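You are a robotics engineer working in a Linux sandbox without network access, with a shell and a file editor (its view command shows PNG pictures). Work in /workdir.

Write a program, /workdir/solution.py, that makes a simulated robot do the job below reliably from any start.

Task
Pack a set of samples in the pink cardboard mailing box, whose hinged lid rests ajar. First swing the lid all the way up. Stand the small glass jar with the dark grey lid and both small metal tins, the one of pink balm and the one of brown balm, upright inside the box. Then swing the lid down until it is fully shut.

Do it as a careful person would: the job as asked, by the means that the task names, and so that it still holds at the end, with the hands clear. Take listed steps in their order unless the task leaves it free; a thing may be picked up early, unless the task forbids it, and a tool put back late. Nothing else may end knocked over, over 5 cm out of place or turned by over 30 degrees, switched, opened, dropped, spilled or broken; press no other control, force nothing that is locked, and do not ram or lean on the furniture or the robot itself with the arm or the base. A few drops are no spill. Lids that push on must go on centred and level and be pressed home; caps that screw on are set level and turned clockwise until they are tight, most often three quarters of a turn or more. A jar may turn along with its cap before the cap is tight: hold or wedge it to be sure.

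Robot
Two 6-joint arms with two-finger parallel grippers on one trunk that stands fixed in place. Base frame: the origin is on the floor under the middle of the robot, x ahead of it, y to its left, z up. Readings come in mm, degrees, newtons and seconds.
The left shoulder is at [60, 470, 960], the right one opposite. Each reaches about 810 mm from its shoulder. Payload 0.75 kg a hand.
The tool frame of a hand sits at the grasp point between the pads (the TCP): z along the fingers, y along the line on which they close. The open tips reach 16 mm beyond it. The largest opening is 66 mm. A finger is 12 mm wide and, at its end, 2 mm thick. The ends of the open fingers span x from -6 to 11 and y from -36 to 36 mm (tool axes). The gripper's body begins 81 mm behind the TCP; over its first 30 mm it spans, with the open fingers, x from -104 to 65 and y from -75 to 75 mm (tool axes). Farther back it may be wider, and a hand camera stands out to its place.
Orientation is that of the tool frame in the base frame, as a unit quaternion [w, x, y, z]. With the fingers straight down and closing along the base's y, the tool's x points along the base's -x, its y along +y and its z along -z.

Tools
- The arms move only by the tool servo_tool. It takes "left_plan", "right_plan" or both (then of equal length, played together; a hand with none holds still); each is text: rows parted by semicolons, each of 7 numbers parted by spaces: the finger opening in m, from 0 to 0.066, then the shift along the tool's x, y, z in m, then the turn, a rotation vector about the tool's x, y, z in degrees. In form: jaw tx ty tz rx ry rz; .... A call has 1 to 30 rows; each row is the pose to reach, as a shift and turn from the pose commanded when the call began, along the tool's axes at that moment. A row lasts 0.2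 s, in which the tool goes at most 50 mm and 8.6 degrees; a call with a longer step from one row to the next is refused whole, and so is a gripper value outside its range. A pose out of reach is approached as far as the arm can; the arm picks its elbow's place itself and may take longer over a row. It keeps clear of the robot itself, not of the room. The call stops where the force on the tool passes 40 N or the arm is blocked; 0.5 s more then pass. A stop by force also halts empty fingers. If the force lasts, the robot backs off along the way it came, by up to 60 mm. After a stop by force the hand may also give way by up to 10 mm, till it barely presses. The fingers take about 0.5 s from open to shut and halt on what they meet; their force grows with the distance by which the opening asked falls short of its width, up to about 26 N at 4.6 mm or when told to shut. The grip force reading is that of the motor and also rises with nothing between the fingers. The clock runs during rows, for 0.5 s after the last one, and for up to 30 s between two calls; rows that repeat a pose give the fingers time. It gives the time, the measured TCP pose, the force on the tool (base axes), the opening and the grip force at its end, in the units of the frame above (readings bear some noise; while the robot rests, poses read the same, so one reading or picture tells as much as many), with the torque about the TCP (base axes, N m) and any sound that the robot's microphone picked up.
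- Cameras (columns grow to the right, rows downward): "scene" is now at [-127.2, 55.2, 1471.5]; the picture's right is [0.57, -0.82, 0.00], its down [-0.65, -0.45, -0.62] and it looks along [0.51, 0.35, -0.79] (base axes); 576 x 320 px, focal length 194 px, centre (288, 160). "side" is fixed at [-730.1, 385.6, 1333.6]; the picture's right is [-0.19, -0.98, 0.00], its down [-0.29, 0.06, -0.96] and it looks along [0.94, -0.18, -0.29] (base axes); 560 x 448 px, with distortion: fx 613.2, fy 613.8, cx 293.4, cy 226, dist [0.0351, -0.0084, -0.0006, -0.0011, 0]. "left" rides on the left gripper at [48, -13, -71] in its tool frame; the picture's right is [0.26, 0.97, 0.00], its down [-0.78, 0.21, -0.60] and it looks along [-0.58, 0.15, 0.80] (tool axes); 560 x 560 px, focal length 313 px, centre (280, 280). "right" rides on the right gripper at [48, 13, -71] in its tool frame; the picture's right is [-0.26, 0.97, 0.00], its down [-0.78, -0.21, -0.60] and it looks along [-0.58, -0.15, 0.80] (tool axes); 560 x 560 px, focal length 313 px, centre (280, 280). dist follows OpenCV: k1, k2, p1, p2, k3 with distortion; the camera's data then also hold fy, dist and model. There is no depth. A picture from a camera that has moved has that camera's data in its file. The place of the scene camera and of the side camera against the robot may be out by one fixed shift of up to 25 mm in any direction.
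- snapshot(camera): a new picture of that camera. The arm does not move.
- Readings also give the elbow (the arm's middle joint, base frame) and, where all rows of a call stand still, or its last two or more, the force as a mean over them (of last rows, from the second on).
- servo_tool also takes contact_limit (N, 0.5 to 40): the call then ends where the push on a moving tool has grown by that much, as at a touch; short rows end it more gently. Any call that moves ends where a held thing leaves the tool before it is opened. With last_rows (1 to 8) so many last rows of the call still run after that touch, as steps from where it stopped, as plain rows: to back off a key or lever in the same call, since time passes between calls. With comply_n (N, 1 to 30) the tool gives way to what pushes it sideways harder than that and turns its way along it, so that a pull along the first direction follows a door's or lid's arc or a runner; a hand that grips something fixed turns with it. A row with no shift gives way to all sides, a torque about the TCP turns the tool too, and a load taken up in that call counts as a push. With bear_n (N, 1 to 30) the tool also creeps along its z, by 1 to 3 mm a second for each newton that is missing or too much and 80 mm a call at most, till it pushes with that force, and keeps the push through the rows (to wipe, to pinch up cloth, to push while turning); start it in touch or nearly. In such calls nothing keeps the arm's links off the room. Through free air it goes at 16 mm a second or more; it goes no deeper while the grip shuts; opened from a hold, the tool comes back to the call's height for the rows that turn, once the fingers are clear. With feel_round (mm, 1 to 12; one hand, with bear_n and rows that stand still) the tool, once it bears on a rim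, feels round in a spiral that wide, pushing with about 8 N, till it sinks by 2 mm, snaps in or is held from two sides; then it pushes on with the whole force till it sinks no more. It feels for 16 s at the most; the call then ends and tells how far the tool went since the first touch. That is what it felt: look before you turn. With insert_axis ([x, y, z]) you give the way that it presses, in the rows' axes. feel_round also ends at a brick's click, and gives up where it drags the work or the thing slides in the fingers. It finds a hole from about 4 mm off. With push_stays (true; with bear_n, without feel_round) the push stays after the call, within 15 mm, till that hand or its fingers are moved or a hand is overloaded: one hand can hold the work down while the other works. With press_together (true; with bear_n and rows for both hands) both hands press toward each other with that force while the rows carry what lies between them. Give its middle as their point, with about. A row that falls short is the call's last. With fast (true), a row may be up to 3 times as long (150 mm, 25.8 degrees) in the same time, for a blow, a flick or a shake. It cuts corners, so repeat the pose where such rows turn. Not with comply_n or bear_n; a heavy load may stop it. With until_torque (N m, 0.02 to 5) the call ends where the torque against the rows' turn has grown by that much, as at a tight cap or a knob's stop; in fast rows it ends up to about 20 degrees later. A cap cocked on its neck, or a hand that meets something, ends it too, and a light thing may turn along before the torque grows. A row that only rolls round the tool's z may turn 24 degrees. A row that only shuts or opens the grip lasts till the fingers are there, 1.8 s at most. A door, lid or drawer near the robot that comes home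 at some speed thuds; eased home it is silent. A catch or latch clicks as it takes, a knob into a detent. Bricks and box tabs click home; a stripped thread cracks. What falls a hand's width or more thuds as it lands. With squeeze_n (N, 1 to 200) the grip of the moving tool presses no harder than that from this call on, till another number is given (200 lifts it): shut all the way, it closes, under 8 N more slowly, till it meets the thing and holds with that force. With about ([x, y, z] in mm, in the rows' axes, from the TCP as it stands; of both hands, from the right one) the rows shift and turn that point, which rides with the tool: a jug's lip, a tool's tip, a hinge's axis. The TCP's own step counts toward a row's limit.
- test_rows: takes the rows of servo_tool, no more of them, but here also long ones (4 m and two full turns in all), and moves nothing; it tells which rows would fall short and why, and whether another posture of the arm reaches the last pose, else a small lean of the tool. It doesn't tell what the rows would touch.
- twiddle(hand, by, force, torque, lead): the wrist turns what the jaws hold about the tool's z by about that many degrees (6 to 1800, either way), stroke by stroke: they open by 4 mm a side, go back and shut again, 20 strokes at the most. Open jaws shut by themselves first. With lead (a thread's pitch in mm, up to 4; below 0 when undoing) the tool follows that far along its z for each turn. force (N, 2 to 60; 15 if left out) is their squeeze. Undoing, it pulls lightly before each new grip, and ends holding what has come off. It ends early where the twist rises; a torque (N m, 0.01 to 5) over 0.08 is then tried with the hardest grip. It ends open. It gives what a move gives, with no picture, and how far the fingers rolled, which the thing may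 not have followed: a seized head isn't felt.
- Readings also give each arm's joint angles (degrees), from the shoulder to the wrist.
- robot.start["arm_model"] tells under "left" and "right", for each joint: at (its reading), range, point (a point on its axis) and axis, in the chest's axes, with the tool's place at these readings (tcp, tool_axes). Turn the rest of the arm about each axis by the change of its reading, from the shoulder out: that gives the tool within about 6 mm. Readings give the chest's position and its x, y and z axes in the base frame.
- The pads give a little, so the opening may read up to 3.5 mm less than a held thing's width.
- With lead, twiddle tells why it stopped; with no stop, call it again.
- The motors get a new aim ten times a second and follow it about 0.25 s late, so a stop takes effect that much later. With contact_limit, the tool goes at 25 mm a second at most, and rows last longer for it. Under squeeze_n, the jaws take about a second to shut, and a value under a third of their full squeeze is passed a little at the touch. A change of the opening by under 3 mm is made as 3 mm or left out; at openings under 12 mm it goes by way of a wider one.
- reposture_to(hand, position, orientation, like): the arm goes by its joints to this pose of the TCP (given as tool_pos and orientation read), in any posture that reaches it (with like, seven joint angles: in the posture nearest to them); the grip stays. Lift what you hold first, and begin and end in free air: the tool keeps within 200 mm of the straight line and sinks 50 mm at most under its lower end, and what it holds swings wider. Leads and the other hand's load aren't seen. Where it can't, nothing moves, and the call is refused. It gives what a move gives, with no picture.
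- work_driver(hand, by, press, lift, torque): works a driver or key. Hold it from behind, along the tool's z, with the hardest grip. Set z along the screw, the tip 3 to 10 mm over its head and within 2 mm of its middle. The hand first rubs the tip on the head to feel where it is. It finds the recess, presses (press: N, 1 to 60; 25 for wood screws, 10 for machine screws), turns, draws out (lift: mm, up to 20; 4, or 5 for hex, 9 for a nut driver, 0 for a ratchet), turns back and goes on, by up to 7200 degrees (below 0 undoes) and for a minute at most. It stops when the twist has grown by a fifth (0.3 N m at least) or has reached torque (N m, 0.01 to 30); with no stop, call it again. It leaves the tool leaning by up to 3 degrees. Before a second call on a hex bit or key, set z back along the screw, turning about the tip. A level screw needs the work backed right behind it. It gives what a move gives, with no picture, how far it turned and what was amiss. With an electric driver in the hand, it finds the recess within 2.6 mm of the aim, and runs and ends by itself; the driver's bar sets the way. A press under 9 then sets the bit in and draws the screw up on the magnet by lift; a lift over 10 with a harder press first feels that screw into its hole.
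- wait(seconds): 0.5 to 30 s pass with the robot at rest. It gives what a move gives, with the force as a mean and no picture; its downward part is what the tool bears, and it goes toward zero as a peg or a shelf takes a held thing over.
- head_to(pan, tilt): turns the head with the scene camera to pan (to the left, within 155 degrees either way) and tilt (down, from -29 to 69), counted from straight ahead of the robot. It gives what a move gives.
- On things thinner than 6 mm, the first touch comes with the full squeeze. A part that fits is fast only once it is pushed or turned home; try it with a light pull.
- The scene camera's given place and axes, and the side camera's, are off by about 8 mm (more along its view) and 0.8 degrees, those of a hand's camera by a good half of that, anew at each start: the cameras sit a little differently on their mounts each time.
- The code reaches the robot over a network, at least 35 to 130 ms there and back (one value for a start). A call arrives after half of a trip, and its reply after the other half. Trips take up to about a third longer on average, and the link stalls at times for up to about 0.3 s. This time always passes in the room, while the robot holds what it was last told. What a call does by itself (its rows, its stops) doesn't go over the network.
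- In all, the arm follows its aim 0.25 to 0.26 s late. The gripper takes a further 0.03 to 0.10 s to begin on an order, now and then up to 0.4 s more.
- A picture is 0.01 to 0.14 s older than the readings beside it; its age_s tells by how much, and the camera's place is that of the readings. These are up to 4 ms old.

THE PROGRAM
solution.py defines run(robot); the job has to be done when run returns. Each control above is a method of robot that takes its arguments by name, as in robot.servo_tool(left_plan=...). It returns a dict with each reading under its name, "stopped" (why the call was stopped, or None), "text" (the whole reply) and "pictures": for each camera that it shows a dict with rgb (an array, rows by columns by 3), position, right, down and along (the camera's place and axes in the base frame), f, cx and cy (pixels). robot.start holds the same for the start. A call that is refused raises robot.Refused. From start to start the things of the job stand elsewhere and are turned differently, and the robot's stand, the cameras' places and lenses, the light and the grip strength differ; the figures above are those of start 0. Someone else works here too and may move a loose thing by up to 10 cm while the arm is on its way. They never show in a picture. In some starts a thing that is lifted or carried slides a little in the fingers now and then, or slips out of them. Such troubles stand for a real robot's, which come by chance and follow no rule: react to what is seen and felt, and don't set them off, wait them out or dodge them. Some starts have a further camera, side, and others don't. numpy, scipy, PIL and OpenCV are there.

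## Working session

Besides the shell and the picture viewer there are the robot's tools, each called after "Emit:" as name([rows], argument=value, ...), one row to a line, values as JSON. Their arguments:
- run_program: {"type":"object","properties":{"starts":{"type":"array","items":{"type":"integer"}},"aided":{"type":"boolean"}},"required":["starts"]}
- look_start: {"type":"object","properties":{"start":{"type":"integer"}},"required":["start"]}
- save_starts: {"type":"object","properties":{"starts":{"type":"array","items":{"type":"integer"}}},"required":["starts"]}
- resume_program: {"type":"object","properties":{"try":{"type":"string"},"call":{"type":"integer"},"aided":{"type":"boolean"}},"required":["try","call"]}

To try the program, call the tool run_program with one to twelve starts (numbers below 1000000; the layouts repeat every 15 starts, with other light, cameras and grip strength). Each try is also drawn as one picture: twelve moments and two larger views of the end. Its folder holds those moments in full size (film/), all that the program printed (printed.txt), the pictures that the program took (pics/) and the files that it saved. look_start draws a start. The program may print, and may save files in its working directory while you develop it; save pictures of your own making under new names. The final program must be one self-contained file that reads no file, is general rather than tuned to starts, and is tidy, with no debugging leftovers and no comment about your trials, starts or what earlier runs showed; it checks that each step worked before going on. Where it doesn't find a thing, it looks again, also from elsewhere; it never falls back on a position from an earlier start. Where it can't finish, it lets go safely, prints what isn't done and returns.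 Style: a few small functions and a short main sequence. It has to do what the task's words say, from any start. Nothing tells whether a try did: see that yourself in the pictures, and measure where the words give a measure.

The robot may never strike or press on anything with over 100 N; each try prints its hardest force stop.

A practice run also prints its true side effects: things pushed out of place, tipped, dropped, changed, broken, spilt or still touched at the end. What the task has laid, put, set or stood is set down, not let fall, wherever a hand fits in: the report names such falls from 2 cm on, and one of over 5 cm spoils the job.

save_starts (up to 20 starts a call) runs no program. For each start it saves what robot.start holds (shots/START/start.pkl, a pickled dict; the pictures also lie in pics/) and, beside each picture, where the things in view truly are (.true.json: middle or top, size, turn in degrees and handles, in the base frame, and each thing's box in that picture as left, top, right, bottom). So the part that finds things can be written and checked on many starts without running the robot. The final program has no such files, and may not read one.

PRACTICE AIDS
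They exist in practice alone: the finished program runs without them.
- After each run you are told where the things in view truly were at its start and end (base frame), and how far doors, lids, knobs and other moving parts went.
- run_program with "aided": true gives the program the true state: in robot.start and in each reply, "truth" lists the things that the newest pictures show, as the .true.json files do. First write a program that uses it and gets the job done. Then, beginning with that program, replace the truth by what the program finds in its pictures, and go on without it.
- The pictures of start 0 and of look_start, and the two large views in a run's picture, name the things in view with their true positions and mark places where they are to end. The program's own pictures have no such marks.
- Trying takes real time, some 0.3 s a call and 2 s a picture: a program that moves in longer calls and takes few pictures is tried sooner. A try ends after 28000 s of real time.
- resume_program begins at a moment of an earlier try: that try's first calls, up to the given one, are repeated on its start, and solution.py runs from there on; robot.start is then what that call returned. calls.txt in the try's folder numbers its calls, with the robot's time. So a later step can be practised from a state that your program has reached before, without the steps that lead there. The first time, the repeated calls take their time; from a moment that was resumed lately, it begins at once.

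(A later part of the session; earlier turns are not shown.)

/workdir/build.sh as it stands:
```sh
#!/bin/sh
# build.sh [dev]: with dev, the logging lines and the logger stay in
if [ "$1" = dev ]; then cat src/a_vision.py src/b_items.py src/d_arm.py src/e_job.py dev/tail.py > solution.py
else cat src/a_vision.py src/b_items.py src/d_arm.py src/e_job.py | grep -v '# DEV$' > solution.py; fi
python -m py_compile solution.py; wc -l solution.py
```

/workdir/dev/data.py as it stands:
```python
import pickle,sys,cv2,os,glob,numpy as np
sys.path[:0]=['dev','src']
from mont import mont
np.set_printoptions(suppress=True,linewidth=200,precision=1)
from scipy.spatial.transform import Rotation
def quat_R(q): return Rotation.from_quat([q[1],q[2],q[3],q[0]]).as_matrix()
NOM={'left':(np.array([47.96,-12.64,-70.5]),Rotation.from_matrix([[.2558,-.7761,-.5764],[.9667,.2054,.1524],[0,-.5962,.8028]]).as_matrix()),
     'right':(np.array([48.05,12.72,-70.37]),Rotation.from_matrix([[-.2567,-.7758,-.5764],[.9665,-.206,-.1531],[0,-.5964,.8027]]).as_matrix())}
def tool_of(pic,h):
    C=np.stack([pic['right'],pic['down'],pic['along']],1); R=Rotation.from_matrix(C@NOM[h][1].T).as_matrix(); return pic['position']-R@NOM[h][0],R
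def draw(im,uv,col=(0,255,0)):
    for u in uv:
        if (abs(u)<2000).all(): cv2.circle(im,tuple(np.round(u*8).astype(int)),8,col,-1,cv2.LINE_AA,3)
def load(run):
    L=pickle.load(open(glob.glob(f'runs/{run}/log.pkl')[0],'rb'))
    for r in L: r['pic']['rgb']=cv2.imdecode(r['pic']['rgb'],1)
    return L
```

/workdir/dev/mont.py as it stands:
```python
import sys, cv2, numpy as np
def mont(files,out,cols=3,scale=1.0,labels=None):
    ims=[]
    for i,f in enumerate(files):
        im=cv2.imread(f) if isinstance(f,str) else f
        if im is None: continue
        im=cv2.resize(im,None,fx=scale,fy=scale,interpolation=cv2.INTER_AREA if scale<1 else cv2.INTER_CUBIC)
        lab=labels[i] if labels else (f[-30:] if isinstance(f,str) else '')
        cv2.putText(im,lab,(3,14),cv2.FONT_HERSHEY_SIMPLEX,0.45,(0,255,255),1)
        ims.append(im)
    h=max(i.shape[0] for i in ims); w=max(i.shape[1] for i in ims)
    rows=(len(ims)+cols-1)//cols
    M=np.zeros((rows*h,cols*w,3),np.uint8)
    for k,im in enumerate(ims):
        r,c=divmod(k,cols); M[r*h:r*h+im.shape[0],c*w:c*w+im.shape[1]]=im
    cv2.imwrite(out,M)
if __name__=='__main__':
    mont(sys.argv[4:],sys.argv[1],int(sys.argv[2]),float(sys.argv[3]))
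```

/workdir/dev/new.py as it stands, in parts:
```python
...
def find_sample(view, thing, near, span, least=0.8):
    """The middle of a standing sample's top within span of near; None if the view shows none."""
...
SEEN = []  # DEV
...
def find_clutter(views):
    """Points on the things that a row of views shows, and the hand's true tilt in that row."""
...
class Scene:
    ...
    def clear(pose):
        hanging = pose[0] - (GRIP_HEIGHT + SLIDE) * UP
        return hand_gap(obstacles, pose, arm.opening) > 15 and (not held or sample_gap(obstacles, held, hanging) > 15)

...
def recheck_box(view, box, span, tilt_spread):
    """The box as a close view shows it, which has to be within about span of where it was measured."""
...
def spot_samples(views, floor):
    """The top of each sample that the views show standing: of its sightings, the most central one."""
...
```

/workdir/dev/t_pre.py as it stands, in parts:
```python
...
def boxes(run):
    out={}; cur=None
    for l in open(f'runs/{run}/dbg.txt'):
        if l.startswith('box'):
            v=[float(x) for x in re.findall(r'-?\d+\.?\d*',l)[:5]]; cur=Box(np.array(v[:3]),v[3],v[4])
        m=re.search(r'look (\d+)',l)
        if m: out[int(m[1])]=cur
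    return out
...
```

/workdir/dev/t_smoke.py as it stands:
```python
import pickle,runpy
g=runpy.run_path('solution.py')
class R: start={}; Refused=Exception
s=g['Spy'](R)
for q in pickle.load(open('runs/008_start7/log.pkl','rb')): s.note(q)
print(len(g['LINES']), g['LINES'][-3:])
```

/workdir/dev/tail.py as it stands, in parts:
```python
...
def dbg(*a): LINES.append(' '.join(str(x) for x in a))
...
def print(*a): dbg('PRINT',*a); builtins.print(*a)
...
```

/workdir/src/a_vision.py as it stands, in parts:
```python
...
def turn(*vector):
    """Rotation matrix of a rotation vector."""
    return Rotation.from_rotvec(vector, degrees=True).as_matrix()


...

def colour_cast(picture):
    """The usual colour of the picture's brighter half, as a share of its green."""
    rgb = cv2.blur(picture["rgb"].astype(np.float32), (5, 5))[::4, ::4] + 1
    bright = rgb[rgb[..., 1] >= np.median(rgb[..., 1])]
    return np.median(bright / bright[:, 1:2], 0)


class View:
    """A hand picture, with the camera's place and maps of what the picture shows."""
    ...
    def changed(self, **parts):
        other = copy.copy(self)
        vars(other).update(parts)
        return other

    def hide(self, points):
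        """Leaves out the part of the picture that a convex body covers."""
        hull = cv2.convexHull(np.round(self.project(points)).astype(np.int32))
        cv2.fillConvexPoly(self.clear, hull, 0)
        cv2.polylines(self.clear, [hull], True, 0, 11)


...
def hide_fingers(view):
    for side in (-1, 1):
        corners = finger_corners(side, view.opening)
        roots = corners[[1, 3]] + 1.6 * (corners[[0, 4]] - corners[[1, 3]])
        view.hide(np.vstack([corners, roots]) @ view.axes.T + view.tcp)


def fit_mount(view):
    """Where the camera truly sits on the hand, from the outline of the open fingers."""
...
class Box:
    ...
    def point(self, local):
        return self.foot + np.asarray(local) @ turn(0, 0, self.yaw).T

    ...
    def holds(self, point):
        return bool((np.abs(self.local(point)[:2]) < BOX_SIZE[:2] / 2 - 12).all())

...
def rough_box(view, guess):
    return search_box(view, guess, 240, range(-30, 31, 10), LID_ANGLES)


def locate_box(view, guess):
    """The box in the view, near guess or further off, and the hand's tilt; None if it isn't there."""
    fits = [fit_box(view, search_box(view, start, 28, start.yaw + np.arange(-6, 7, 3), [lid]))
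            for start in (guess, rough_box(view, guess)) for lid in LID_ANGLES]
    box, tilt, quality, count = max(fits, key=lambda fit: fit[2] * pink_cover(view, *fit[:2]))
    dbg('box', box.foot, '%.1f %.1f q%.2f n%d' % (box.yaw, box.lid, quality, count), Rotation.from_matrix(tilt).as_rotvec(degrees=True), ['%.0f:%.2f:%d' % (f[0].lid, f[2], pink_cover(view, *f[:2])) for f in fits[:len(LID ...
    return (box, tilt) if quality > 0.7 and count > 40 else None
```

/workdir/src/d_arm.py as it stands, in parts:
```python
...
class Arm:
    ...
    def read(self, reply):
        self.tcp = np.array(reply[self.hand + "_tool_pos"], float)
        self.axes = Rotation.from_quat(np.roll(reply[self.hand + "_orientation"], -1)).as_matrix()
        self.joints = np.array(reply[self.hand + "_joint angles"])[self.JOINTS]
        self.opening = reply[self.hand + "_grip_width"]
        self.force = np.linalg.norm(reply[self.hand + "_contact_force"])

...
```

```bash
cd /workdir && cat > dev/t_rob.py <<'EOF'
"""t_rob.py MODULE PERT[,PERT] RUN...: replays the vision steps of logged runs on altered pictures"""
import sys,re,types,time,builtins
sys.path.insert(0,'dev')
from data import *
cv2.setNumThreads(1)
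M=types.ModuleType('m'); sys.modules['m']=M; exec(open(sys.argv[1]).read(),M.__dict__)
RNG=np.random.default_rng(0)
P=dict(none={},cyan=dict(g=(.72,1,1.16)),warm=dict(g=(1.25,1,.8)),green=dict(g=(.8,1,.8)),mag=dict(g=(1.2,1,1.3)),dark=dict(g=.55),bright=dict(g=1.45),blur=dict(b=1.3),grain=dict(n=5),dull=dict(s=.75),vivid=dict(s=1.3))
def alter(rgb,g=1,b=0,n=0,s=1):
    x=rgb.astype(np.float32)*np.float32(g); m=x.mean(2,keepdims=True); x=m+s*(x-m)
    if b: x=cv2.GaussianBlur(x,(0,0),b)
    if n: x=x+n*RNG.standard_normal(x.shape)
    return np.uint8(np.clip(x+.5,0,255))
num=lambda s:[float(x) for x in re.findall(r'-?\d+\.?\d*',s)]
def check(run,pert):
    L=load(run); L=[dict(q,pic=dict(q['pic'],rgb=alter(q['pic']['rgb'],**P[pert]))) for q in L]
    casts=[M.colour_cast(q['pic']) for q in L] if hasattr(M,'colour_cast') else None
    def view(i):
        q=L[i]; c=[np.median([casts[j] for j in range(i+1) if L[j]['hand']==q['hand']],0)] if casts else []
        v=M.View(q['pic'],*c,q['tcp'],q['tilt']@q['axes'],q['mount'],q['opening']); M.hide_fingers(v); return v
    out=dict(box=[],re=[],pick=[],packed=[],survey=[],mount=[]); bad=[]; thing=None; box=None; looks=[]
    v=view(5); back=np.mean([view(j).light for j in range(8) if L[j]['opening']>65 and L[j]['hand']=='left'][:6],0)
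    mt,q=M.fit_mount(v.changed(light=back,mount=NOM['left'],clear=v.clear*0+1)); out['mount'].append((np.linalg.norm(mt[0]-L[8]['mount'][0]),q))
    for line in open(f'runs/{run}/dbg.txt'):
        w=line.split()
        if len(w)==3 and w[1]=='look': i=int(w[2]); looks.append(i)
        elif w[0]=='box':
            x=num(line); ref=M.Box(np.array(x[:3]),x[3],x[4]); looks=[]
            if x[5]<=.7: continue
            guess=box and M.replace(box,lid=0 if x[4]<15 else 130)
            guess=guess or M.rough_box(view(0),M.Box(np.r_[L[0]['tcp'][:2],750],0.,0.))
            if box is None and np.linalg.norm(guess.foot-ref.foot)>45: bad.append(f'rough{np.linalg.norm(guess.foot-ref.foot):.0f}')
            box=ref; ov=view(i); ov=ov.changed(axes=M.turn(*x[7:10])@ov.axes); full=len(out['box'])<2 or x[4]<15
            if full:
                M.LINES.clear(); f=M.locate_box(view(i),guess); q=num(M.LINES[-1])[5]
                out['box'].append((np.linalg.norm(f[0].foot-ref.foot) if f else 99,q))
                if not f or abs(f[0].lid-ref.lid)>2: bad.append(f'box{i}:q{q}'+(f':lid{f[0].lid-ref.lid:.1f}' if f else ''))
        elif w[0]=='packed':
            n=line.count('array'); t={k:p for k,p in M.spot_samples([ov],box.foot[2]+3).items() if box.holds(p)}
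            out['packed'].append((abs(len(t)-n)*99,1))
            if len(t)!=n: bad.append(f'packed{i}:{len(t)}of{n}')
        elif w[0]=='survey' and len(out['survey'])<1:
            V=[view(j) for j in looks]; looks=[]; pts,tilt=M.find_clutter(V); t=M.spot_samples([v.changed(axes=tilt@v.axes) for v in V],box.foot[2])
            ref={k:np.array(num(p)) for k,p in re.findall(r"'([^']*)': array\(\[([^]]*)\]",line)}; t={k.name[-10:]:p for k,p in t.items()}
            for k in ref:
                e=np.linalg.norm(t[k]-ref[k]) if k in t else 99; out['survey'].append((e,len(pts)/num(line.split('}')[1])[0]))
                if e>10: bad.append(f'survey:{k.strip()[:5]}{e:.0f}')
        elif w[0]=='plan': thing=next(t for t in M.SAMPLES if t.name in line)
        elif w[0]=='pick' and 'None' not in line:
            b=int(w[1]); q=L[i]; top=q['tcp']+q['axes']@(M.PAD_MIDDLE+[0,0,b]); top[2]=750+thing.height; v=view(i); span={140:28,68:16,24:10}[b]
            s=M.find_sample(v,thing,top,span,least=.65)
            if pert=='none' and (run,i) not in REF: REF[run,i]=s
            r=REF.get((run,i)); e=99 if s is None else np.linalg.norm((s-(top+num(line)[1:4] if r is None else r))[:2]); out['pick'].append((e,M.SEEN[-1][1] if s is not None else 0))
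            if e>4: bad.append(f'pick{i}:{thing.name[:12][-5:]}@{b}:{e:.0f}')
        elif w[0]=='recheck' and num(line)[4]>=.64:
            q=L[i]; v=view(i); x=num(line)
            if q['opening']<60:
                held=q['tcp']+q['axes']@M.PAD_MIDDLE+M.RING*(thing.radius+2)-M.GRIP_HEIGHT*M.UP; v.hide(np.vstack([held-M.SLIDE*M.UP,held+thing.height*M.UP])); a=(v,box,24,1)
            else: a=(v.changed(axes=q['axes']),box,48,3)
            M.LINES.clear()
            try: s=M.recheck_box(*a)
            except M.Trouble: s=None
            qq=num(M.LINES[-1])[4]
            if pert=='none' and (run,i) not in REF: REF[run,i]=s and s.foot
            r=REF.get((run,i)); e=np.linalg.norm(s.foot-(box.point(x[:3]) if r is None else r)) if s else 99; out['re'].append((e,qq))
            if e>6: bad.append(f're{i}:{e:.0f}:q{qq}')
    return out,bad
REF=pickle.load(open('dev/ref.pkl','rb')) if os.path.exists('dev/ref.pkl') else {}
for pert in sys.argv[2].split(','):
    t0=time.time(); A={}; B=[]
    for run in sys.argv[3:]:
        o,b=check(run,pert); B+=[run.split('start')[1]+'('+' '.join(b)+')'] if b else []
        for k in o: A.setdefault(k,[]).extend(o[k])
    print(pert,'%.0fs'%(time.time()-t0),'|'.join('%s n%d miss%d e%.1f q%.2f/%.2f'%(k,len(v),sum(x[0]>98 for x in v),max([x[0] for x in v if x[0]<98]+[0]),np.median([x[1] for x in v]),min(x[1] for x in v)) for k,v in A.items() if v)); print('    ',*B,flush=True)
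    if pert=='none' and os.environ.get('SAVE'): pickle.dump(REF,open('dev/ref.pkl','wb'))
EOF
cat dev/src_030/[abde]_*.py dev/tail.py > dev/old.py; rm -f dev/ref.pkl
R="016_start111 016_start112 017_start122 017_start124 018_start218 018_start223 018_start232 025_start6 027_start302 027_start304 027_start305 028_start228"; echo $R > dev/R.txt
export OMP_NUM_THREADS=1 OPENBLAS_NUM_THREADS=1; SAVE=1 timeout 550 python dev/t_rob.py dev/old.py none $R
```

```text
none 94s box n36 miss0 e1.1 q0.98/0.85|re n48 miss0 e0.0 q0.95/0.76|pick n159 miss0 e0.0 q1.00/0.85|packed n69 miss0 e0.0 q1.00/1.00|survey n36 miss0 e0.7 q1.00/1.00|mount n12 miss0 e9.1 q1.00/0.80
    
```

```bash
cd /workdir && export OMP_NUM_THREADS=1 OPENBLAS_NUM_THREADS=1; R=$(cat dev/R.txt); python dev/t_rob.py dev/new.py none,cyan,warm,green,mag,vivid $R > /tmp/r1.txt 2>&1 & python dev/t_rob.py dev/new.py dark,bright,blur,grain,dull $R > /tmp/r2.txt 2>&1; wait; cat /tmp/r1.txt /tmp/r2.txt | cut -c1-700
```

```text
none 98s box n36 miss0 e3.0 q0.97/0.86|re n48 miss0 e7.2 q0.95/0.75|pick n159 miss0 e0.1 q1.00/0.85|packed n69 miss0 e0.0 q1.00/1.00|survey n36 miss0 e0.7 q1.00/1.00|mount n12 miss0 e9.1 q1.00/0.80
     111(re18:7:q0.96)
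cyan 99s box n36 miss0 e1.4 q0.98/0.88|re n48 miss0 e3.1 q0.95/0.74|pick n159 miss0 e1.6 q1.00/0.90|packed n69 miss0 e0.0 q1.00/1.00|survey n36 miss0 e0.7 q1.00/1.00|mount n12 miss0 e9.1 q1.00/0.80
    
warm 93s box n36 miss1 e6.9 q0.97/0.51|re n48 miss0 e4.8 q0.94/0.75|pick n159 miss0 e0.2 q1.00/0.85|packed n69 miss0 e0.0 q1.00/1.00|survey n36 miss0 e0.8 q1.00/1.00|mount n12 miss0 e9.1 q1.00/0.80
     124(box1:q0.92:lid-2.3) 6(box1:q0.51)
green 90s box n36 miss0 e3.1 q0.97/0.87|re n48 miss0 e5.2 q0.96/0.75|pick n159 miss0 e0.1 q1.00/0.85|packed n69 miss0 e0.0 q1.00/1.00|survey n36 miss0 e0.7 q1.00/1.00|mount n12 miss0 e9.1 q1.00/0.80
    
mag 94s box n36 miss0 e3.1 q0.97/0.86|re n48 miss0 e7.3 q0.95/0.75|pick n159 miss0 e0.1 q1.00/0.85|packed n69 miss0 e0.0 q1.00/1.00|survey n36 miss0 e0.7 q1.00/1.00|mount n12 miss0 e9.1 q1.00/0.80
     111(re18:7:q0.96)
vivid 85s box n36 miss0 e7.4 q0.98/0.87|re n48 miss0 e4.4 q0.94/0.76|pick n159 miss0 e0.3 q1.00/0.85|packed n69 miss0 e0.0 q1.00/1.00|survey n36 miss0 e1.4 q1.01/0.97|mount n12 miss0 e9.1 q1.00/0.80
     124(box1:q0.92:lid-2.5)
dark 97s box n36 miss0 e7.3 q0.98/0.87|re n48 miss0 e5.3 q0.95/0.74|pick n159 miss0 e1.6 q1.00/0.85|packed n69 miss0 e0.0 q1.00/1.00|survey n36 miss0 e1.5 q1.04/0.99|mount n12 miss0 e9.0 q1.00/0.81
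     124(box1:q0.93:lid-2.4)
bright 97s box n36 miss2 e8.0 q0.94/0.19|re n48 miss0 e8.3 q0.95/0.75|pick n159 miss5 e3.1 q1.00/0.00|packed n69 miss0 e0.0 q1.00/1.00|survey n36 miss0 e2.1 q0.97/0.84|mount n12 miss0 e9.1 q1.00/0.81
     111(pick44:pink @140:99) 124(box57:q0.88:lid3.5) 6(box1:q0.19 pick30:pink @140:99 pick58:pink @140:99 re61:8:q0.99 box120:q0.25) 302(pick27:pink @140:99 pick28:pink @68:99)
blur 95s box n36 miss0 e4.9 q0.96/0.84|re n48 miss0 e6.1 q0.94/0.70|pick n159 miss0 e4.4 q1.00/0.77|packed n69 miss1 e0.0 q1.00/1.00|survey n36 miss0 e5.6 q0.89/0.83|mount n12 miss0 e9.4 q0.99/0.81
     124(re2:6:q0.83) 6(re61:6:q0.96) 305(pick16:s jar@68:4) 228(packed76:2of3)
grain 103s box n36 miss0 e7.4 q0.88/0.79|re n48 miss2 e13.2 q0.88/0.57|pick n159 miss0 e0.7 q1.00/0.85|packed n69 miss2 e0.0 q1.00/1.00|survey n36 miss0 e2.0 q0.85/0.72|mount n12 miss0 e9.1 q1.00/0.81
     112(re2:7:q0.77) 124(box1:q0.84:lid-2.6 re2:6:q0.72) 232(re17:13:q0.93) 304(re36:6:q0.91 packed53:0of1) 305(re2:99:q0.57) 228(re2:99:q0.64 packed61:1of2)
dull 93s box n36 miss0 e7.6 q0.97/0.85|re n48 miss0 e4.8 q0.94/0.73|pick n159 miss0 e0.5 q1.00/0.88|packed n69 miss4 e0.0 q1.00/1.00|survey n36 miss0 e1.1 q1.00/0.98|mount n12 miss0 e9.1 q1.00/0.80
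     112(packed62:1of2) 124(box1:q0.91:lid-2.6) 232(packed103:2of3) 305(packed48:2of3) 228(packed61:1of2)
```

```bash
cd /workdir && ./build.sh dev && python dev/t_smoke.py | cut -c1-60
```

```text
1078 solution.py
34 ['      TRUE tin1 [400. 264. 774.] 54.0 0', '      TRUE s
```

Emit:
run_program(starts=[328,1079,1034,1092,1005,1069,1064,1012])

```text
start 328: the program ran to its end; ended at 245 s after 174 calls; force stops 0; side effects: none; picture: runs/037_start328/film.png
truly, at the start (base frame, mm): pink mailer lid middle [403.0, 330.0, 847.0], turned to 29.3 degrees (shut 0.0, open 130.0); sample jar middle [360.0, 110.0, 774.0], turned -90.0 degrees; pink mailer inside top [400.0, 330.0, 753.0], turned -90.0 degrees; balm tin middle [359.0, 33.0, 771.0], turned 167.0 degrees; balm tin middle [403.0, 174.0, 771.0], turned 80.0 degrees; glass cleaner spray trigger middle [430.0, -253.0, 975.0], turned to -0.0 degrees (shut 0.0, open 20.0); glass cleaner spray middle [430.0, -290.0, 885.0], turned -90.0 degrees; card reader middle [480.0, -460.0, 761.0], turned -78.0 degrees; pink mailer middle [400.0, 330.0, 780.0], turned -90.0 degrees; eye shadow palette lid middle [556.0, 546.0, 805.0], turned to 105.0 degrees (shut 0.0, open 125.0); eye shadow palette middle [500.0, 540.0, 756.0], turned -84.0 degrees; lip gloss middle [480.0, 690.0, 802.0], turned -90.0 degrees; lid middle [360.0, 110.0, 795.0], turned -90.0 degrees; airbrush compressor vent valve middle [643.0, -150.0, 939.0], turned to 0.0 degrees (shut 0.0, open 90.0); lip gloss middle [450.0, 730.0, 802.0], turned -90.0 degrees; bulb mirror middle [740.0, 470.0, 985.0], turned -90.0 degrees
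truly, at the end (base frame, mm): pink mailer lid middle [384.0, 330.0, 812.0], turned to -0.0 degrees (shut 0.0, open 130.0); sample jar middle [393.0, 384.0, 777.0], turned -72.0 degrees; balm tin middle [392.0, 325.0, 774.0], turned -153.0 degrees; balm tin middle [393.0, 264.0, 774.0], turned 79.0 degrees; lid middle [393.0, 384.0, 798.0], turned -72.0 degrees; pink mailer middle [390.0, 330.0, 780.0], turned -91.0 degrees; eye shadow palette lid middle [556.0, 546.0, 805.0], turned to 105.0 degrees (shut 0.0, open 125.0); glass cleaner spray trigger middle [430.0, -253.0, 975.0], turned to -0.0 degrees (shut 0.0, open 20.0); eye shadow palette middle [500.0, 540.0, 756.0], turned -84.0 degrees; lip gloss middle [480.0, 690.0, 802.0], turned -90.0 degrees; glass cleaner spray middle [430.0, -290.0, 885.0], turned -90.0 degrees; lip gloss middle [450.0, 730.0, 802.0], turned -90.0 degrees; bulb mirror middle [740.0, 470.0, 985.0], turned -90.0 degrees; lip gloss middle [480.0, 770.0, 802.0], turned -90.0 degrees; card reader middle [480.0, -460.0, 761.0], turned -78.0 degrees; microfibre cloth middle [585.0, 167.0, 753.0], its own corners [[512.0, 246.0, 754.0], [508.0, 99.0, 753.0], [655.0, 91.0, 755.0], [659.0, 238.0, 754.0]], 100% lying open
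truly, parts that move: pink mailer lid turns from 0 (shut) to 130 (open) degrees: 29.3 at the start, -0 to 130 on the way, -0 at the end; glass cleaner spray trigger turns from 0 (shut) to 20 (open) degrees: -0 at the start, -0 to -0 on the way, -0 at the end; eye shadow palette lid turns from 0 (shut) to 125 (open) degrees: 105 at the start, 105 to 105 on the way, 105 at the end; airbrush compressor vent valve turns from 0 (shut) to 90 (open) degrees: 0 at the start, 0 to 0 on the way, 0 at the end; bulb mirror power switch slides from 0 (shut) to 18 (open) mm: 0 at the start, 0 to 0 on the way, 0 at the end; airbrush air slider slides from 0 (shut) to 18 (open) mm: 0 at the start, 0 to 0 on the way, 0 at the end; airbrush compressor power switch slides from 0 (shut) to 18 (open) mm: 0 at the start, 0 to 0 on the way, 0 at the end
Done: the samples stand in the box and its lid is shut.

start 1079: the program ran to its end; ended at 258 s after 179 calls; force stops 0; side effects: none; picture: runs/037_start1079/film.png
truly, at the start (base frame, mm): pink mailer lid middle [403.0, 330.0, 847.0], turned to 29.3 degrees (shut 0.0, open 130.0); sample jar middle [360.0, 110.0, 774.0], turned -90.0 degrees; pink mailer inside top [400.0, 330.0, 753.0], turned -90.0 degrees; balm tin middle [345.0, -59.0, 771.0], turned 110.0 degrees; balm tin middle [471.0, 120.0, 771.0], turned 97.0 degrees; airbrush air slider middle [504.0, 17.0, 864.0], slid to 0.0 (shut 0.0, open 18.0); lid middle [360.0, 110.0, 795.0], turned -90.0 degrees; airbrush middle [471.0, 25.0, 814.0], turned -120.0 degrees; glass cleaner spray trigger middle [430.0, -253.0, 975.0], turned to -0.0 degrees (shut 0.0, open 20.0); pink mailer middle [400.0, 330.0, 780.0], turned -90.0 degrees; air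 hose middle [471.0, -89.0, 763.0]; airbrush holder middle [480.0, 20.0, 767.0], turned -120.0 degrees; airbrush compressor power switch middle [596.0, -111.0, 898.0], slid to 0.0 (shut 0.0, open 18.0); glass cleaner spray middle [430.0, -290.0, 885.0], turned -90.0 degrees; airbrush compressor vent valve middle [643.0, -150.0, 939.0], turned to 0.0 degrees (shut 0.0, open 90.0); eye shadow palette lid middle [556.0, 546.0, 805.0], turned to 105.0 degrees (shut 0.0, open 125.0)
truly, at the end (base frame, mm): pink mailer lid middle [392.0, 328.0, 812.0], turned to -0.0 degrees (shut 0.0, open 130.0); sample jar middle [394.0, 382.0, 777.0], turned -106.0 degrees; pink mailer inside top [398.0, 328.0, 753.0], turned -90.0 degrees; balm tin middle [399.0, 322.0, 774.0], turned 104.0 degrees; balm tin middle [393.0, 268.0, 774.0], turned 72.0 degrees; lid middle [394.0, 382.0, 798.0], turned -106.0 degrees; pink mailer middle [398.0, 328.0, 780.0], turned -90.0 degrees; eye shadow palette lid middle [556.0, 546.0, 805.0], turned to 105.0 degrees (shut 0.0, open 125.0); eye shadow palette middle [500.0, 540.0, 756.0], turned -84.0 degrees; glass cleaner spray trigger middle [430.0, -253.0, 975.0], turned to -0.0 degrees (shut 0.0, open 20.0); lip gloss middle [480.0, 690.0, 802.0], turned -90.0 degrees; lip gloss middle [450.0, 730.0, 802.0], turned -90.0 degrees; glass cleaner spray middle [430.0, -290.0, 885.0], turned -90.0 degrees; bulb mirror middle [740.0, 470.0, 985.0], turned -90.0 degrees; lip gloss middle [480.0, 770.0, 802.0], turned -90.0 degrees; bulb mirror power switch middle [666.0, 619.0, 800.0], slid to 0.0 (shut 0.0, open 18.0)
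truly, parts that move: pink mailer lid turns from 0 (shut) to 130 (open) degrees: 29.3 at the start, -0 to 130 on the way, -0 at the end; airbrush air slider slides from 0 (shut) to 18 (open) mm: 0 at the start, 0 to 0 on the way, 0 at the end; glass cleaner spray trigger turns from 0 (shut) to 20 (open) degrees: -0 at the start, -0 to -0 on the way, -0 at the end; airbrush compressor power switch slides from 0 (shut) to 18 (open) mm: 0 at the start, 0 to 0 on the way, 0 at the end; airbrush compressor vent valve turns from 0 (shut) to 90 (open) degrees: 0 at the start, 0 to 0 on the way, 0 at the end; eye shadow palette lid turns from 0 (shut) to 125 (open) degrees: 105 at the start, 105 to 105 on the way, 105 at the end; bulb mirror power switch slides from 0 (shut) to 18 (open) mm: 0 at the start, 0 to 0 on the way, 0 at the end; mirror table blushers drawer slides from 0 (shut) to 330 (open) mm: 0 at the start, 0 to 0 on the way, 0 at the end
Done: the samples stand in the box and its lid is shut.

start 1034: the program ran to its end; ended at 272 s after 180 calls; force stops 0; side effects: none; picture: runs/037_start1034/film.png
truly, at the start (base frame, mm): pink mailer lid middle [403.0, 330.0, 847.0], turned to 29.3 degrees (shut 0.0, open 130.0); sample jar middle [360.0, 110.0, 774.0], turned -90.0 degrees; pink mailer inside top [400.0, 330.0, 753.0], turned -90.0 degrees; balm tin middle [345.0, -59.0, 771.0], turned 110.0 degrees; balm tin middle [471.0, 120.0, 771.0], turned 97.0 degrees; airbrush air slider middle [504.0, 17.0, 864.0], slid to 0.0 (shut 0.0, open 18.0); lid middle [360.0, 110.0, 795.0], turned -90.0 degrees; airbrush middle [471.0, 25.0, 814.0], turned -120.0 degrees; glass cleaner spray trigger middle [430.0, -253.0, 975.0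], turned to -0.0 degrees (shut 0.0, open 20.0); airbrush holder middle [480.0, 20.0, 767.0], turned -120.0 degrees; air hose middle [471.0, -89.0, 763.0]; pink mailer middle [400.0, 330.0, 780.0], turned -90.0 degrees; airbrush compressor power switch middle [596.0, -111.0, 898.0], slid to 0.0 (shut 0.0, open 18.0); glass cleaner spray middle [430.0, -290.0, 885.0], turned -90.0 degrees; airbrush compressor vent valve middle [643.0, -150.0, 939.0], turned to 0.0 degrees (shut 0.0, open 90.0); eye shadow palette lid middle [556.0, 546.0, 805.0], turned to 105.0 degrees (shut 0.0, open 125.0)
truly, at the end (base frame, mm): pink mailer lid middle [389.0, 328.0, 812.0], turned to -0.0 degrees (shut 0.0, open 130.0); sample jar middle [392.0, 381.0, 777.0], turned -76.0 degrees; balm tin middle [396.0, 323.0, 774.0], turned 94.0 degrees; balm tin middle [391.0, 261.0, 774.0], turned 139.0 degrees; lid middle [392.0, 381.0, 798.0], turned -76.0 degrees; pink mailer middle [395.0, 328.0, 780.0], turned -91.0 degrees; eye shadow palette lid middle [556.0, 546.0, 805.0], turned to 105.0 degrees (shut 0.0, open 125.0); eye shadow palette middle [500.0, 540.0, 756.0], turned -84.0 degrees; glass cleaner spray trigger middle [430.0, -253.0, 975.0], turned to -0.0 degrees (shut 0.0, open 20.0); lip gloss middle [480.0, 690.0, 802.0], turned -90.0 degrees; lip gloss middle [450.0, 730.0, 802.0], turned -90.0 degrees; glass cleaner spray middle [430.0, -290.0, 885.0], turned -90.0 degrees; bulb mirror middle [740.0, 470.0, 985.0], turned -90.0 degrees; lip gloss middle [480.0, 770.0, 802.0], turned -90.0 degrees; card reader middle [480.0, -460.0, 761.0], turned -78.0 degrees; microfibre cloth middle [585.0, 167.0, 753.0], its own corners [[512.0, 246.0, 754.0], [508.0, 99.0, 753.0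], [655.0, 91.0, 755.0], [659.0, 238.0, 754.0]], 100% lying open
truly, parts that move: pink mailer lid turns from 0 (shut) to 130 (open) degrees: 29.3 at the start, -0 to 130 on the way, -0 at the end; airbrush air slider slides from 0 (shut) to 18 (open) mm: 0 at the start, 0 to 0 on the way, 0 at the end; glass cleaner spray trigger turns from 0 (shut) to 20 (open) degrees: -0 at the start, -0 to -0 on the way, -0 at the end; airbrush compressor power switch slides from 0 (shut) to 18 (open) mm: 0 at the start, 0 to 0 on the way, 0 at the end; airbrush compressor vent valve turns from 0 (shut) to 90 (open) degrees: 0 at the start, 0 to 0 on the way, 0 at the end; eye shadow palette lid turns from 0 (shut) to 125 (open) degrees: 105 at the start, 105 to 105 on the way, 105 at the end; mirror table blushers drawer slides from 0 (shut) to 330 (open) mm: 0 at the start, 0 to 0 on the way, 0 at the end
Done: the samples stand in the box and its lid is shut.

start 1092: the program ran to its end; ended at 414 s after 342 calls; force stops 0; side effects: balm tin tipped; balm tin on the floor; balm tin was dropped, not set down; balm tin was let fall 77 cm into its place; picture: runs/037_start1092/film.png
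truly, at the start (base frame, mm): pink mailer lid middle [403.0, 330.0, 847.0], turned to 29.3 degrees (shut 0.0, open 130.0); sample jar middle [360.0, 110.0, 774.0], turned -90.0 degrees; pink mailer inside top [400.0, 330.0, 753.0], turned -90.0 degrees; balm tin middle [342.0, 4.0, 771.0], turned -95.0 degrees; balm tin middle [470.0, 191.0, 771.0], turned 101.0 degrees; glass cleaner spray trigger middle [430.0, -253.0, 975.0], turned to -0.0 degrees (shut 0.0, open 20.0); glass cleaner spray middle [430.0, -290.0, 885.0], turned -90.0 degrees; card reader middle [480.0, -460.0, 761.0], turned -78.0 degrees; pink mailer middle [400.0, 330.0, 780.0], turned -90.0 degrees; airbrush compressor vent valve middle [643.0, -150.0, 939.0], turned to 0.0 degrees (shut 0.0, open 90.0); card reader charger middle [730.0, -450.0, 768.0], turned -90.0 degrees; airbrush compressor power switch middle [596.0, -111.0, 898.0], slid to 0.0 (shut 0.0, open 18.0); eye shadow palette lid middle [556.0, 546.0, 805.0], turned to 105.0 degrees (shut 0.0, open 125.0); lid middle [360.0, 110.0, 795.0], turned -90.0 degrees; eye shadow palette middle [500.0, 540.0, 756.0], turned -84.0 degrees
truly, at the end (base frame, mm): pink mailer lid middle [506.0, 335.0, 866.0], turned to 130.0 degrees (shut 0.0, open 130.0); sample jar middle [387.0, 386.0, 777.0], turned 109.0 degrees; pink mailer inside top [395.0, 332.0, 753.0], turned -88.0 degrees; balm tin middle [336.0, 10.0, 21.0], turned -166.0 degrees; balm tin middle [393.0, 327.0, 774.0], turned -70.0 degrees; glass cleaner spray trigger middle [430.0, -253.0, 975.0], turned to -0.0 degrees (shut 0.0, open 20.0); lid middle [387.0, 386.0, 798.0], turned 109.0 degrees; glass cleaner spray middle [430.0, -290.0, 885.0], turned -90.0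 degrees; pink mailer middle [395.0, 332.0, 780.0], turned -88.0 degrees; card reader middle [480.0, -460.0, 761.0], turned -78.0 degrees; eye shadow palette lid middle [556.0, 546.0, 805.0], turned to 105.0 degrees (shut 0.0, open 125.0); eye shadow palette middle [500.0, 540.0, 756.0], turned -84.0 degrees; lip gloss middle [480.0, 690.0, 802.0], turned -90.0 degrees; lip gloss middle [450.0, 730.0, 802.0], turned -90.0 degrees
truly, parts that move: pink mailer lid turns from 0 (shut) to 130 (open) degrees: 29.3 at the start, 29.3 to 130 on the way, 130 at the end; glass cleaner spray trigger turns from 0 (shut) to 20 (open) degrees: -0 at the start, -0 to -0 on the way, -0 at the end; airbrush compressor vent valve turns from 0 (shut) to 90 (open) degrees: 0 at the start, 0 to 0 on the way, 0 at the end; airbrush compressor power switch slides from 0 (shut) to 18 (open) mm: 0 at the start, 0 to 0 on the way, 0 at the end; eye shadow palette lid turns from 0 (shut) to 125 (open) degrees: 105 at the start, 105 to 105 on the way, 105 at the end; bulb mirror power switch slides from 0 (shut) to 18 (open) mm: 0 at the start, 0 to 0 on the way, 0 at the end; airbrush air slider slides from 0 (shut) to 18 (open) mm: 0 at the start, 0 to 0 on the way, 0 at the end; mirror table blushers drawer slides from 0 (shut) to 330 (open) mm: 0 at the start, 0 to 0 on the way, 0 at the end
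Trying again: the left arm was stopped: stopped in row 10 (left hand): the held thing left the tool; the commanded pose is now the measured one
Trying again: the left arm was stopped: stopped in row 9 (left hand): the held thing left the tool; the commanded pose is now the measured one
Not done: pack the samples, shut the lid (not set upright in the box: tin of pink balm).

start 1005: the program ran to its end; ended at 348 s after 243 calls; force stops 0; side effects: none; picture: runs/037_start1005/film.png
truly, at the start (base frame, mm): pink mailer lid middle [403.0, 330.0, 847.0], turned to 29.3 degrees (shut 0.0, open 130.0); sample jar middle [360.0, 110.0, 774.0], turned -90.0 degrees; pink mailer inside top [400.0, 330.0, 753.0], turned -90.0 degrees; balm tin middle [368.0, -82.0, 771.0], turned 149.0 degrees; balm tin middle [365.0, 191.0, 771.0], turned 0.0 degrees; glass cleaner spray trigger middle [430.0, -253.0, 975.0], turned to -0.0 degrees (shut 0.0, open 20.0); glass cleaner spray middle [430.0, -290.0, 885.0], turned -90.0 degrees; card reader middle [480.0, -460.0, 761.0], turned -78.0 degrees; pink mailer middle [400.0, 330.0, 780.0], turned -90.0 degrees; eye shadow palette lid middle [556.0, 546.0, 805.0], turned to 105.0 degrees (shut 0.0, open 125.0); airbrush compressor vent valve middle [643.0, -150.0, 939.0], turned to 0.0 degrees (shut 0.0, open 90.0); eye shadow palette middle [500.0, 540.0, 756.0], turned -84.0 degrees; card reader charger middle [730.0, -450.0, 768.0], turned -90.0 degrees; airbrush compressor power switch middle [596.0, -111.0, 898.0], slid to 0.0 (shut 0.0, open 18.0); lid middle [360.0, 110.0, 795.0], turned -90.0 degrees; bulb mirror middle [740.0, 470.0, 985.0], turned -90.0 degrees
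truly, at the end (base frame, mm): pink mailer lid middle [392.0, 327.0, 812.0], turned to -0.0 degrees (shut 0.0, open 130.0); sample jar middle [395.0, 382.0, 777.0], turned -108.0 degrees; pink mailer inside top [398.0, 327.0, 753.0], turned -92.0 degrees; balm tin middle [396.0, 320.0, 774.0], turned -67.0 degrees; balm tin middle [394.0, 264.0, 774.0], turned 2.0 degrees; lid middle [395.0, 382.0, 798.0], turned -108.0 degrees; pink mailer middle [398.0, 327.0, 780.0], turned -92.0 degrees; eye shadow palette lid middle [556.0, 546.0, 805.0], turned to 105.0 degrees (shut 0.0, open 125.0); eye shadow palette middle [500.0, 540.0, 756.0], turned -84.0 degrees; glass cleaner spray trigger middle [430.0, -253.0, 975.0], turned to -0.0 degrees (shut 0.0, open 20.0); lip gloss middle [480.0, 690.0, 802.0], turned -90.0 degrees; glass cleaner spray middle [430.0, -290.0, 885.0], turned -90.0 degrees; lip gloss middle [450.0, 730.0, 802.0], turned -90.0 degrees; bulb mirror middle [740.0, 470.0, 985.0], turned -90.0 degrees; lip gloss middle [480.0, 770.0, 802.0], turned -90.0 degrees; card reader middle [480.0, -460.0, 761.0], turned -78.0 degrees
truly, parts that move: pink mailer lid turns from 0 (shut) to 130 (open) degrees: 29.3 at the start, -0 to 130 on the way, -0 at the end; glass cleaner spray trigger turns from 0 (shut) to 20 (open) degrees: -0 at the start, -0 to -0 on the way, -0 at the end; eye shadow palette lid turns from 0 (shut) to 125 (open) degrees: 105 at the start, 105 to 105 on the way, 105 at the end; airbrush compressor vent valve turns from 0 (shut) to 90 (open) degrees: 0 at the start, 0 to 0 on the way, 0 at the end; airbrush compressor power switch slides from 0 (shut) to 18 (open) mm: 0 at the start, 0 to 0 on the way, 0 at the end; bulb mirror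 power switch slides from 0 (shut) to 18 (open) mm: 0 at the start, 0 to 0 on the way, 0 at the end; airbrush air slider slides from 0 (shut) to 18 (open) mm: 0 at the start, 0 to 0 on the way, 0 at the end; mirror table blushers drawer slides from 0 (shut) to 330 (open) mm: 0 at the start, 0 to 0 on the way, 0 at the end
Done: the samples stand in the box and its lid is shut.

start 1069: the program ran to its end; ended at 258 s after 188 calls; force stops 0; side effects: none; picture: runs/037_start1069/film.png
truly, at the start (base frame, mm): pink mailer lid middle [353.0, 380.0, 847.0], turned to 29.3 degrees (shut 0.0, open 130.0); sample jar middle [310.0, 160.0, 774.0], turned -90.0 degrees; pink mailer inside top [350.0, 380.0, 753.0], turned -90.0 degrees; balm tin middle [310.0, 20.0, 771.0], turned -90.0 degrees; balm tin middle [292.0, 231.0, 771.0], turned 128.0 degrees; glass cleaner spray trigger middle [380.0, -203.0, 975.0], turned to -0.0 degrees (shut 0.0, open 20.0); card reader middle [430.0, -410.0, 761.0], turned -78.0 degrees; glass cleaner spray middle [380.0, -240.0, 885.0], turned -90.0 degrees; pink mailer middle [350.0, 380.0, 780.0], turned -90.0 degrees; card reader charger middle [680.0, -400.0, 768.0], turned -90.0 degrees; eye shadow palette lid middle [506.0, 596.0, 805.0], turned to 105.0 degrees (shut 0.0, open 125.0); airbrush compressor vent valve middle [593.0, -100.0, 939.0], turned to 0.0 degrees (shut 0.0, open 90.0); lid middle [310.0, 160.0, 795.0], turned -90.0 degrees; eye shadow palette middle [450.0, 590.0, 756.0], turned -84.0 degrees; bulb mirror middle [690.0, 520.0, 985.0], turned -90.0 degrees
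truly, at the end (base frame, mm): pink mailer lid middle [331.0, 379.0, 812.0], turned to -0.0 degrees (shut 0.0, open 130.0); sample jar middle [335.0, 435.0, 777.0], turned -94.0 degrees; pink mailer inside top [337.0, 379.0, 753.0], turned -90.0 degrees; balm tin middle [342.0, 373.0, 774.0], turned -69.0 degrees; balm tin middle [340.0, 316.0, 774.0], turned 128.0 degrees; lid middle [335.0, 435.0, 798.0], turned -94.0 degrees; pink mailer middle [337.0, 379.0, 780.0], turned -90.0 degrees; eye shadow palette lid middle [506.0, 596.0, 805.0], turned to 105.0 degrees (shut 0.0, open 125.0); eye shadow palette middle [450.0, 590.0, 756.0], turned -84.0 degrees; glass cleaner spray trigger middle [380.0, -203.0, 975.0], turned to -0.0 degrees (shut 0.0, open 20.0); lip gloss middle [430.0, 740.0, 802.0], turned -90.0 degrees; lip gloss middle [400.0, 780.0, 802.0], turned -90.0 degrees; glass cleaner spray middle [380.0, -240.0, 885.0], turned -90.0 degrees; card reader middle [430.0, -410.0, 761.0], turned -78.0 degrees; lip gloss middle [430.0, 820.0, 802.0], turned -90.0 degrees; bulb mirror middle [690.0, 520.0, 985.0], turned -90.0 degrees
truly, parts that move: pink mailer lid turns from 0 (shut) to 130 (open) degrees: 29.3 at the start, -0 to 130 on the way, -0 at the end; glass cleaner spray trigger turns from 0 (shut) to 20 (open) degrees: -0 at the start, -0 to -0 on the way, -0 at the end; eye shadow palette lid turns from 0 (shut) to 125 (open) degrees: 105 at the start, 105 to 105 on the way, 105 at the end; airbrush compressor vent valve turns from 0 (shut) to 90 (open) degrees: 0 at the start, 0 to 0 on the way, 0 at the end; bulb mirror power switch slides from 0 (shut) to 18 (open) mm: 0 at the start, 0 to 0 on the way, 0 at the end; airbrush air slider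 slides from 0 (shut) to 18 (open) mm: 0 at the start, 0 to 0 on the way, 0 at the end; airbrush compressor power switch slides from 0 (shut) to 18 (open) mm: 0 at the start, 0 to 0 on the way, 0 at the end; mirror table blushers drawer slides from 0 (shut) to 330 (open) mm: 0 at the start, 0 to 0 on the way, 0 at the end
Done: the samples stand in the box and its lid is shut.

start 1064: the program ran to its end; ended at 279 s after 192 calls; force stops 0; side effects: none; picture: runs/037_start1064/film.png
truly, at the start (base frame, mm): pink mailer lid middle [403.0, 330.0, 847.0], turned to 29.3 degrees (shut 0.0, open 130.0); sample jar middle [360.0, 110.0, 774.0], turned -90.0 degrees; pink mailer inside top [400.0, 330.0, 753.0], turned -90.0 degrees; balm tin middle [345.0, -59.0, 771.0], turned 110.0 degrees; balm tin middle [471.0, 120.0, 771.0], turned 97.0 degrees; glass cleaner spray trigger middle [430.0, -253.0, 975.0], turned to -0.0 degrees (shut 0.0, open 20.0); glass cleaner spray middle [430.0, -290.0, 885.0], turned -90.0 degrees; card reader middle [480.0, -460.0, 761.0], turned -78.0 degrees; pink mailer middle [400.0, 330.0, 780.0], turned -90.0 degrees; eye shadow palette lid middle [556.0, 546.0, 805.0], turned to 105.0 degrees (shut 0.0, open 125.0); eye shadow palette middle [500.0, 540.0, 756.0], turned -84.0 degrees; airbrush compressor vent valve middle [643.0, -150.0, 939.0], turned to 0.0 degrees (shut 0.0, open 90.0); lip gloss middle [480.0, 690.0, 802.0], turned -90.0 degrees; card reader charger middle [730.0, -450.0, 768.0], turned -90.0 degrees; airbrush compressor power switch middle [596.0, -111.0, 898.0], slid to 0.0 (shut 0.0, open 18.0); lip gloss middle [450.0, 730.0, 802.0], turned -90.0 degrees
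truly, at the end (base frame, mm): pink mailer lid middle [395.0, 328.0, 812.0], turned to -0.0 degrees (shut 0.0, open 130.0); sample jar middle [399.0, 383.0, 777.0], turned -77.0 degrees; balm tin middle [400.0, 323.0, 774.0], turned 74.0 degrees; balm tin middle [396.0, 266.0, 774.0], turned 71.0 degrees; lid middle [399.0, 383.0, 798.0], turned -77.0 degrees; pink mailer middle [401.0, 328.0, 780.0], turned -91.0 degrees; eye shadow palette lid middle [556.0, 546.0, 805.0], turned to 105.0 degrees (shut 0.0, open 125.0); eye shadow palette middle [500.0, 540.0, 756.0], turned -84.0 degrees; glass cleaner spray trigger middle [430.0, -253.0, 975.0], turned to -0.0 degrees (shut 0.0, open 20.0); lip gloss middle [480.0, 690.0, 802.0], turned -90.0 degrees; glass cleaner spray middle [430.0, -290.0, 885.0], turned -90.0 degrees; lip gloss middle [450.0, 730.0, 802.0], turned -90.0 degrees; bulb mirror middle [740.0, 470.0, 985.0], turned -90.0 degrees; lip gloss middle [480.0, 770.0, 802.0], turned -90.0 degrees; bulb mirror power switch middle [666.0, 619.0, 800.0], slid to 0.0 (shut 0.0, open 18.0); card reader middle [480.0, -460.0, 761.0], turned -78.0 degrees
truly, parts that move: pink mailer lid turns from 0 (shut) to 130 (open) degrees: 29.3 at the start, -0 to 130 on the way, -0 at the end; glass cleaner spray trigger turns from 0 (shut) to 20 (open) degrees: -0 at the start, -0 to -0 on the way, -0 at the end; eye shadow palette lid turns from 0 (shut) to 125 (open) degrees: 105 at the start, 105 to 105 on the way, 105 at the end; airbrush compressor vent valve turns from 0 (shut) to 90 (open) degrees: 0 at the start, 0 to 0 on the way, 0 at the end; airbrush compressor power switch slides from 0 (shut) to 18 (open) mm: 0 at the start, 0 to 0 on the way, 0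 at the end; bulb mirror power switch slides from 0 (shut) to 18 (open) mm: 0 at the start, 0 to 0 on the way, 0 at the end; airbrush air slider slides from 0 (shut) to 18 (open) mm: 0 at the start, 0 to 0 on the way, 0 at the end; mirror table blushers drawer slides from 0 (shut) to 330 (open) mm: 0 at the start, 0 to 0 on the way, 0 at the end
Done: the samples stand in the box and its lid is shut.

start 1012: the program ran to its end; ended at 397 s after 270 calls; force stops 0; side effects: none; picture: runs/037_start1012/film.png
truly, at the start (base frame, mm): pink mailer lid middle [403.0, 330.0, 847.0], turned to 29.3 degrees (shut 0.0, open 130.0); sample jar middle [360.0, 110.0, 774.0], turned -90.0 degrees; pink mailer inside top [400.0, 330.0, 753.0], turned -90.0 degrees; balm tin middle [369.0, -122.0, 771.0], turned 26.0 degrees; balm tin middle [471.0, 109.0, 771.0], turned 86.0 degrees; glass cleaner spray trigger middle [430.0, -253.0, 975.0], turned to -0.0 degrees (shut 0.0, open 20.0); glass cleaner spray middle [430.0, -290.0, 885.0], turned -90.0 degrees; card reader middle [480.0, -460.0, 761.0], turned -78.0 degrees; pink mailer middle [400.0, 330.0, 780.0], turned -90.0 degrees; airbrush compressor vent valve middle [643.0, -150.0, 939.0], turned to 0.0 degrees (shut 0.0, open 90.0); lid middle [360.0, 110.0, 795.0], turned -90.0 degrees; card reader charger middle [730.0, -450.0, 768.0], turned -90.0 degrees; airbrush compressor power switch middle [596.0, -111.0, 898.0], slid to 0.0 (shut 0.0, open 18.0); eye shadow palette lid middle [556.0, 546.0, 805.0], turned to 105.0 degrees (shut 0.0, open 125.0); eye shadow palette middle [500.0, 540.0, 756.0], turned -84.0 degrees
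truly, at the end (base frame, mm): pink mailer lid middle [392.0, 329.0, 812.0], turned to -0.0 degrees (shut 0.0, open 130.0); sample jar middle [394.0, 381.0, 777.0], turned -104.0 degrees; balm tin middle [395.0, 326.0, 774.0], turned -34.0 degrees; balm tin middle [398.0, 263.0, 774.0], turned 102.0 degrees; lid middle [394.0, 381.0, 798.0], turned -104.0 degrees; pink mailer middle [398.0, 329.0, 780.0], turned -89.0 degrees; eye shadow palette lid middle [556.0, 546.0, 805.0], turned to 105.0 degrees (shut 0.0, open 125.0); glass cleaner spray trigger middle [430.0, -253.0, 975.0], turned to -0.0 degrees (shut 0.0, open 20.0); eye shadow palette middle [500.0, 540.0, 756.0], turned -84.0 degrees; lip gloss middle [480.0, 690.0, 802.0], turned -90.0 degrees; glass cleaner spray middle [430.0, -290.0, 885.0], turned -90.0 degrees; lip gloss middle [450.0, 730.0, 802.0], turned -90.0 degrees; bulb mirror middle [740.0, 470.0, 985.0], turned -90.0 degrees; lip gloss middle [480.0, 770.0, 802.0], turned -90.0 degrees; card reader middle [480.0, -460.0, 761.0], turned -78.0 degrees; microfibre cloth middle [585.0, 167.0, 753.0], its own corners [[512.0, 246.0, 754.0], [508.0, 99.0, 753.0], [655.0, 91.0, 755.0], [659.0, 238.0, 754.0]], 100% lying open
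truly, parts that move: pink mailer lid turns from 0 (shut) to 130 (open) degrees: 29.3 at the start, -0 to 130 on the way, -0 at the end; glass cleaner spray trigger turns from 0 (shut) to 20 (open) degrees: -0 at the start, -0 to -0 on the way, -0 at the end; airbrush compressor vent valve turns from 0 (shut) to 90 (open) degrees: 0 at the start, 0 to 0 on the way, 0 at the end; airbrush compressor power switch slides from 0 (shut) to 18 (open) mm: 0 at the start, 0 to 0 on the way, 0 at the end; eye shadow palette lid turns from 0 (shut) to 125 (open) degrees: 105 at the start, 105 to 105 on the way, 105 at the end; bulb mirror power switch slides from 0 (shut) to 18 (open) mm: 0 at the start, 0 to 0 on the way, 0 at the end; airbrush air slider slides from 0 (shut) to 18 (open) mm: 0 at the start, 0 to 0 on the way, 0 at the end; mirror table blushers drawer slides from 0 (shut) to 330 (open) mm: 0 at the start, 0 to 0 on the way, 0 at the end
Done: the samples stand in the box and its lid is shut.
```

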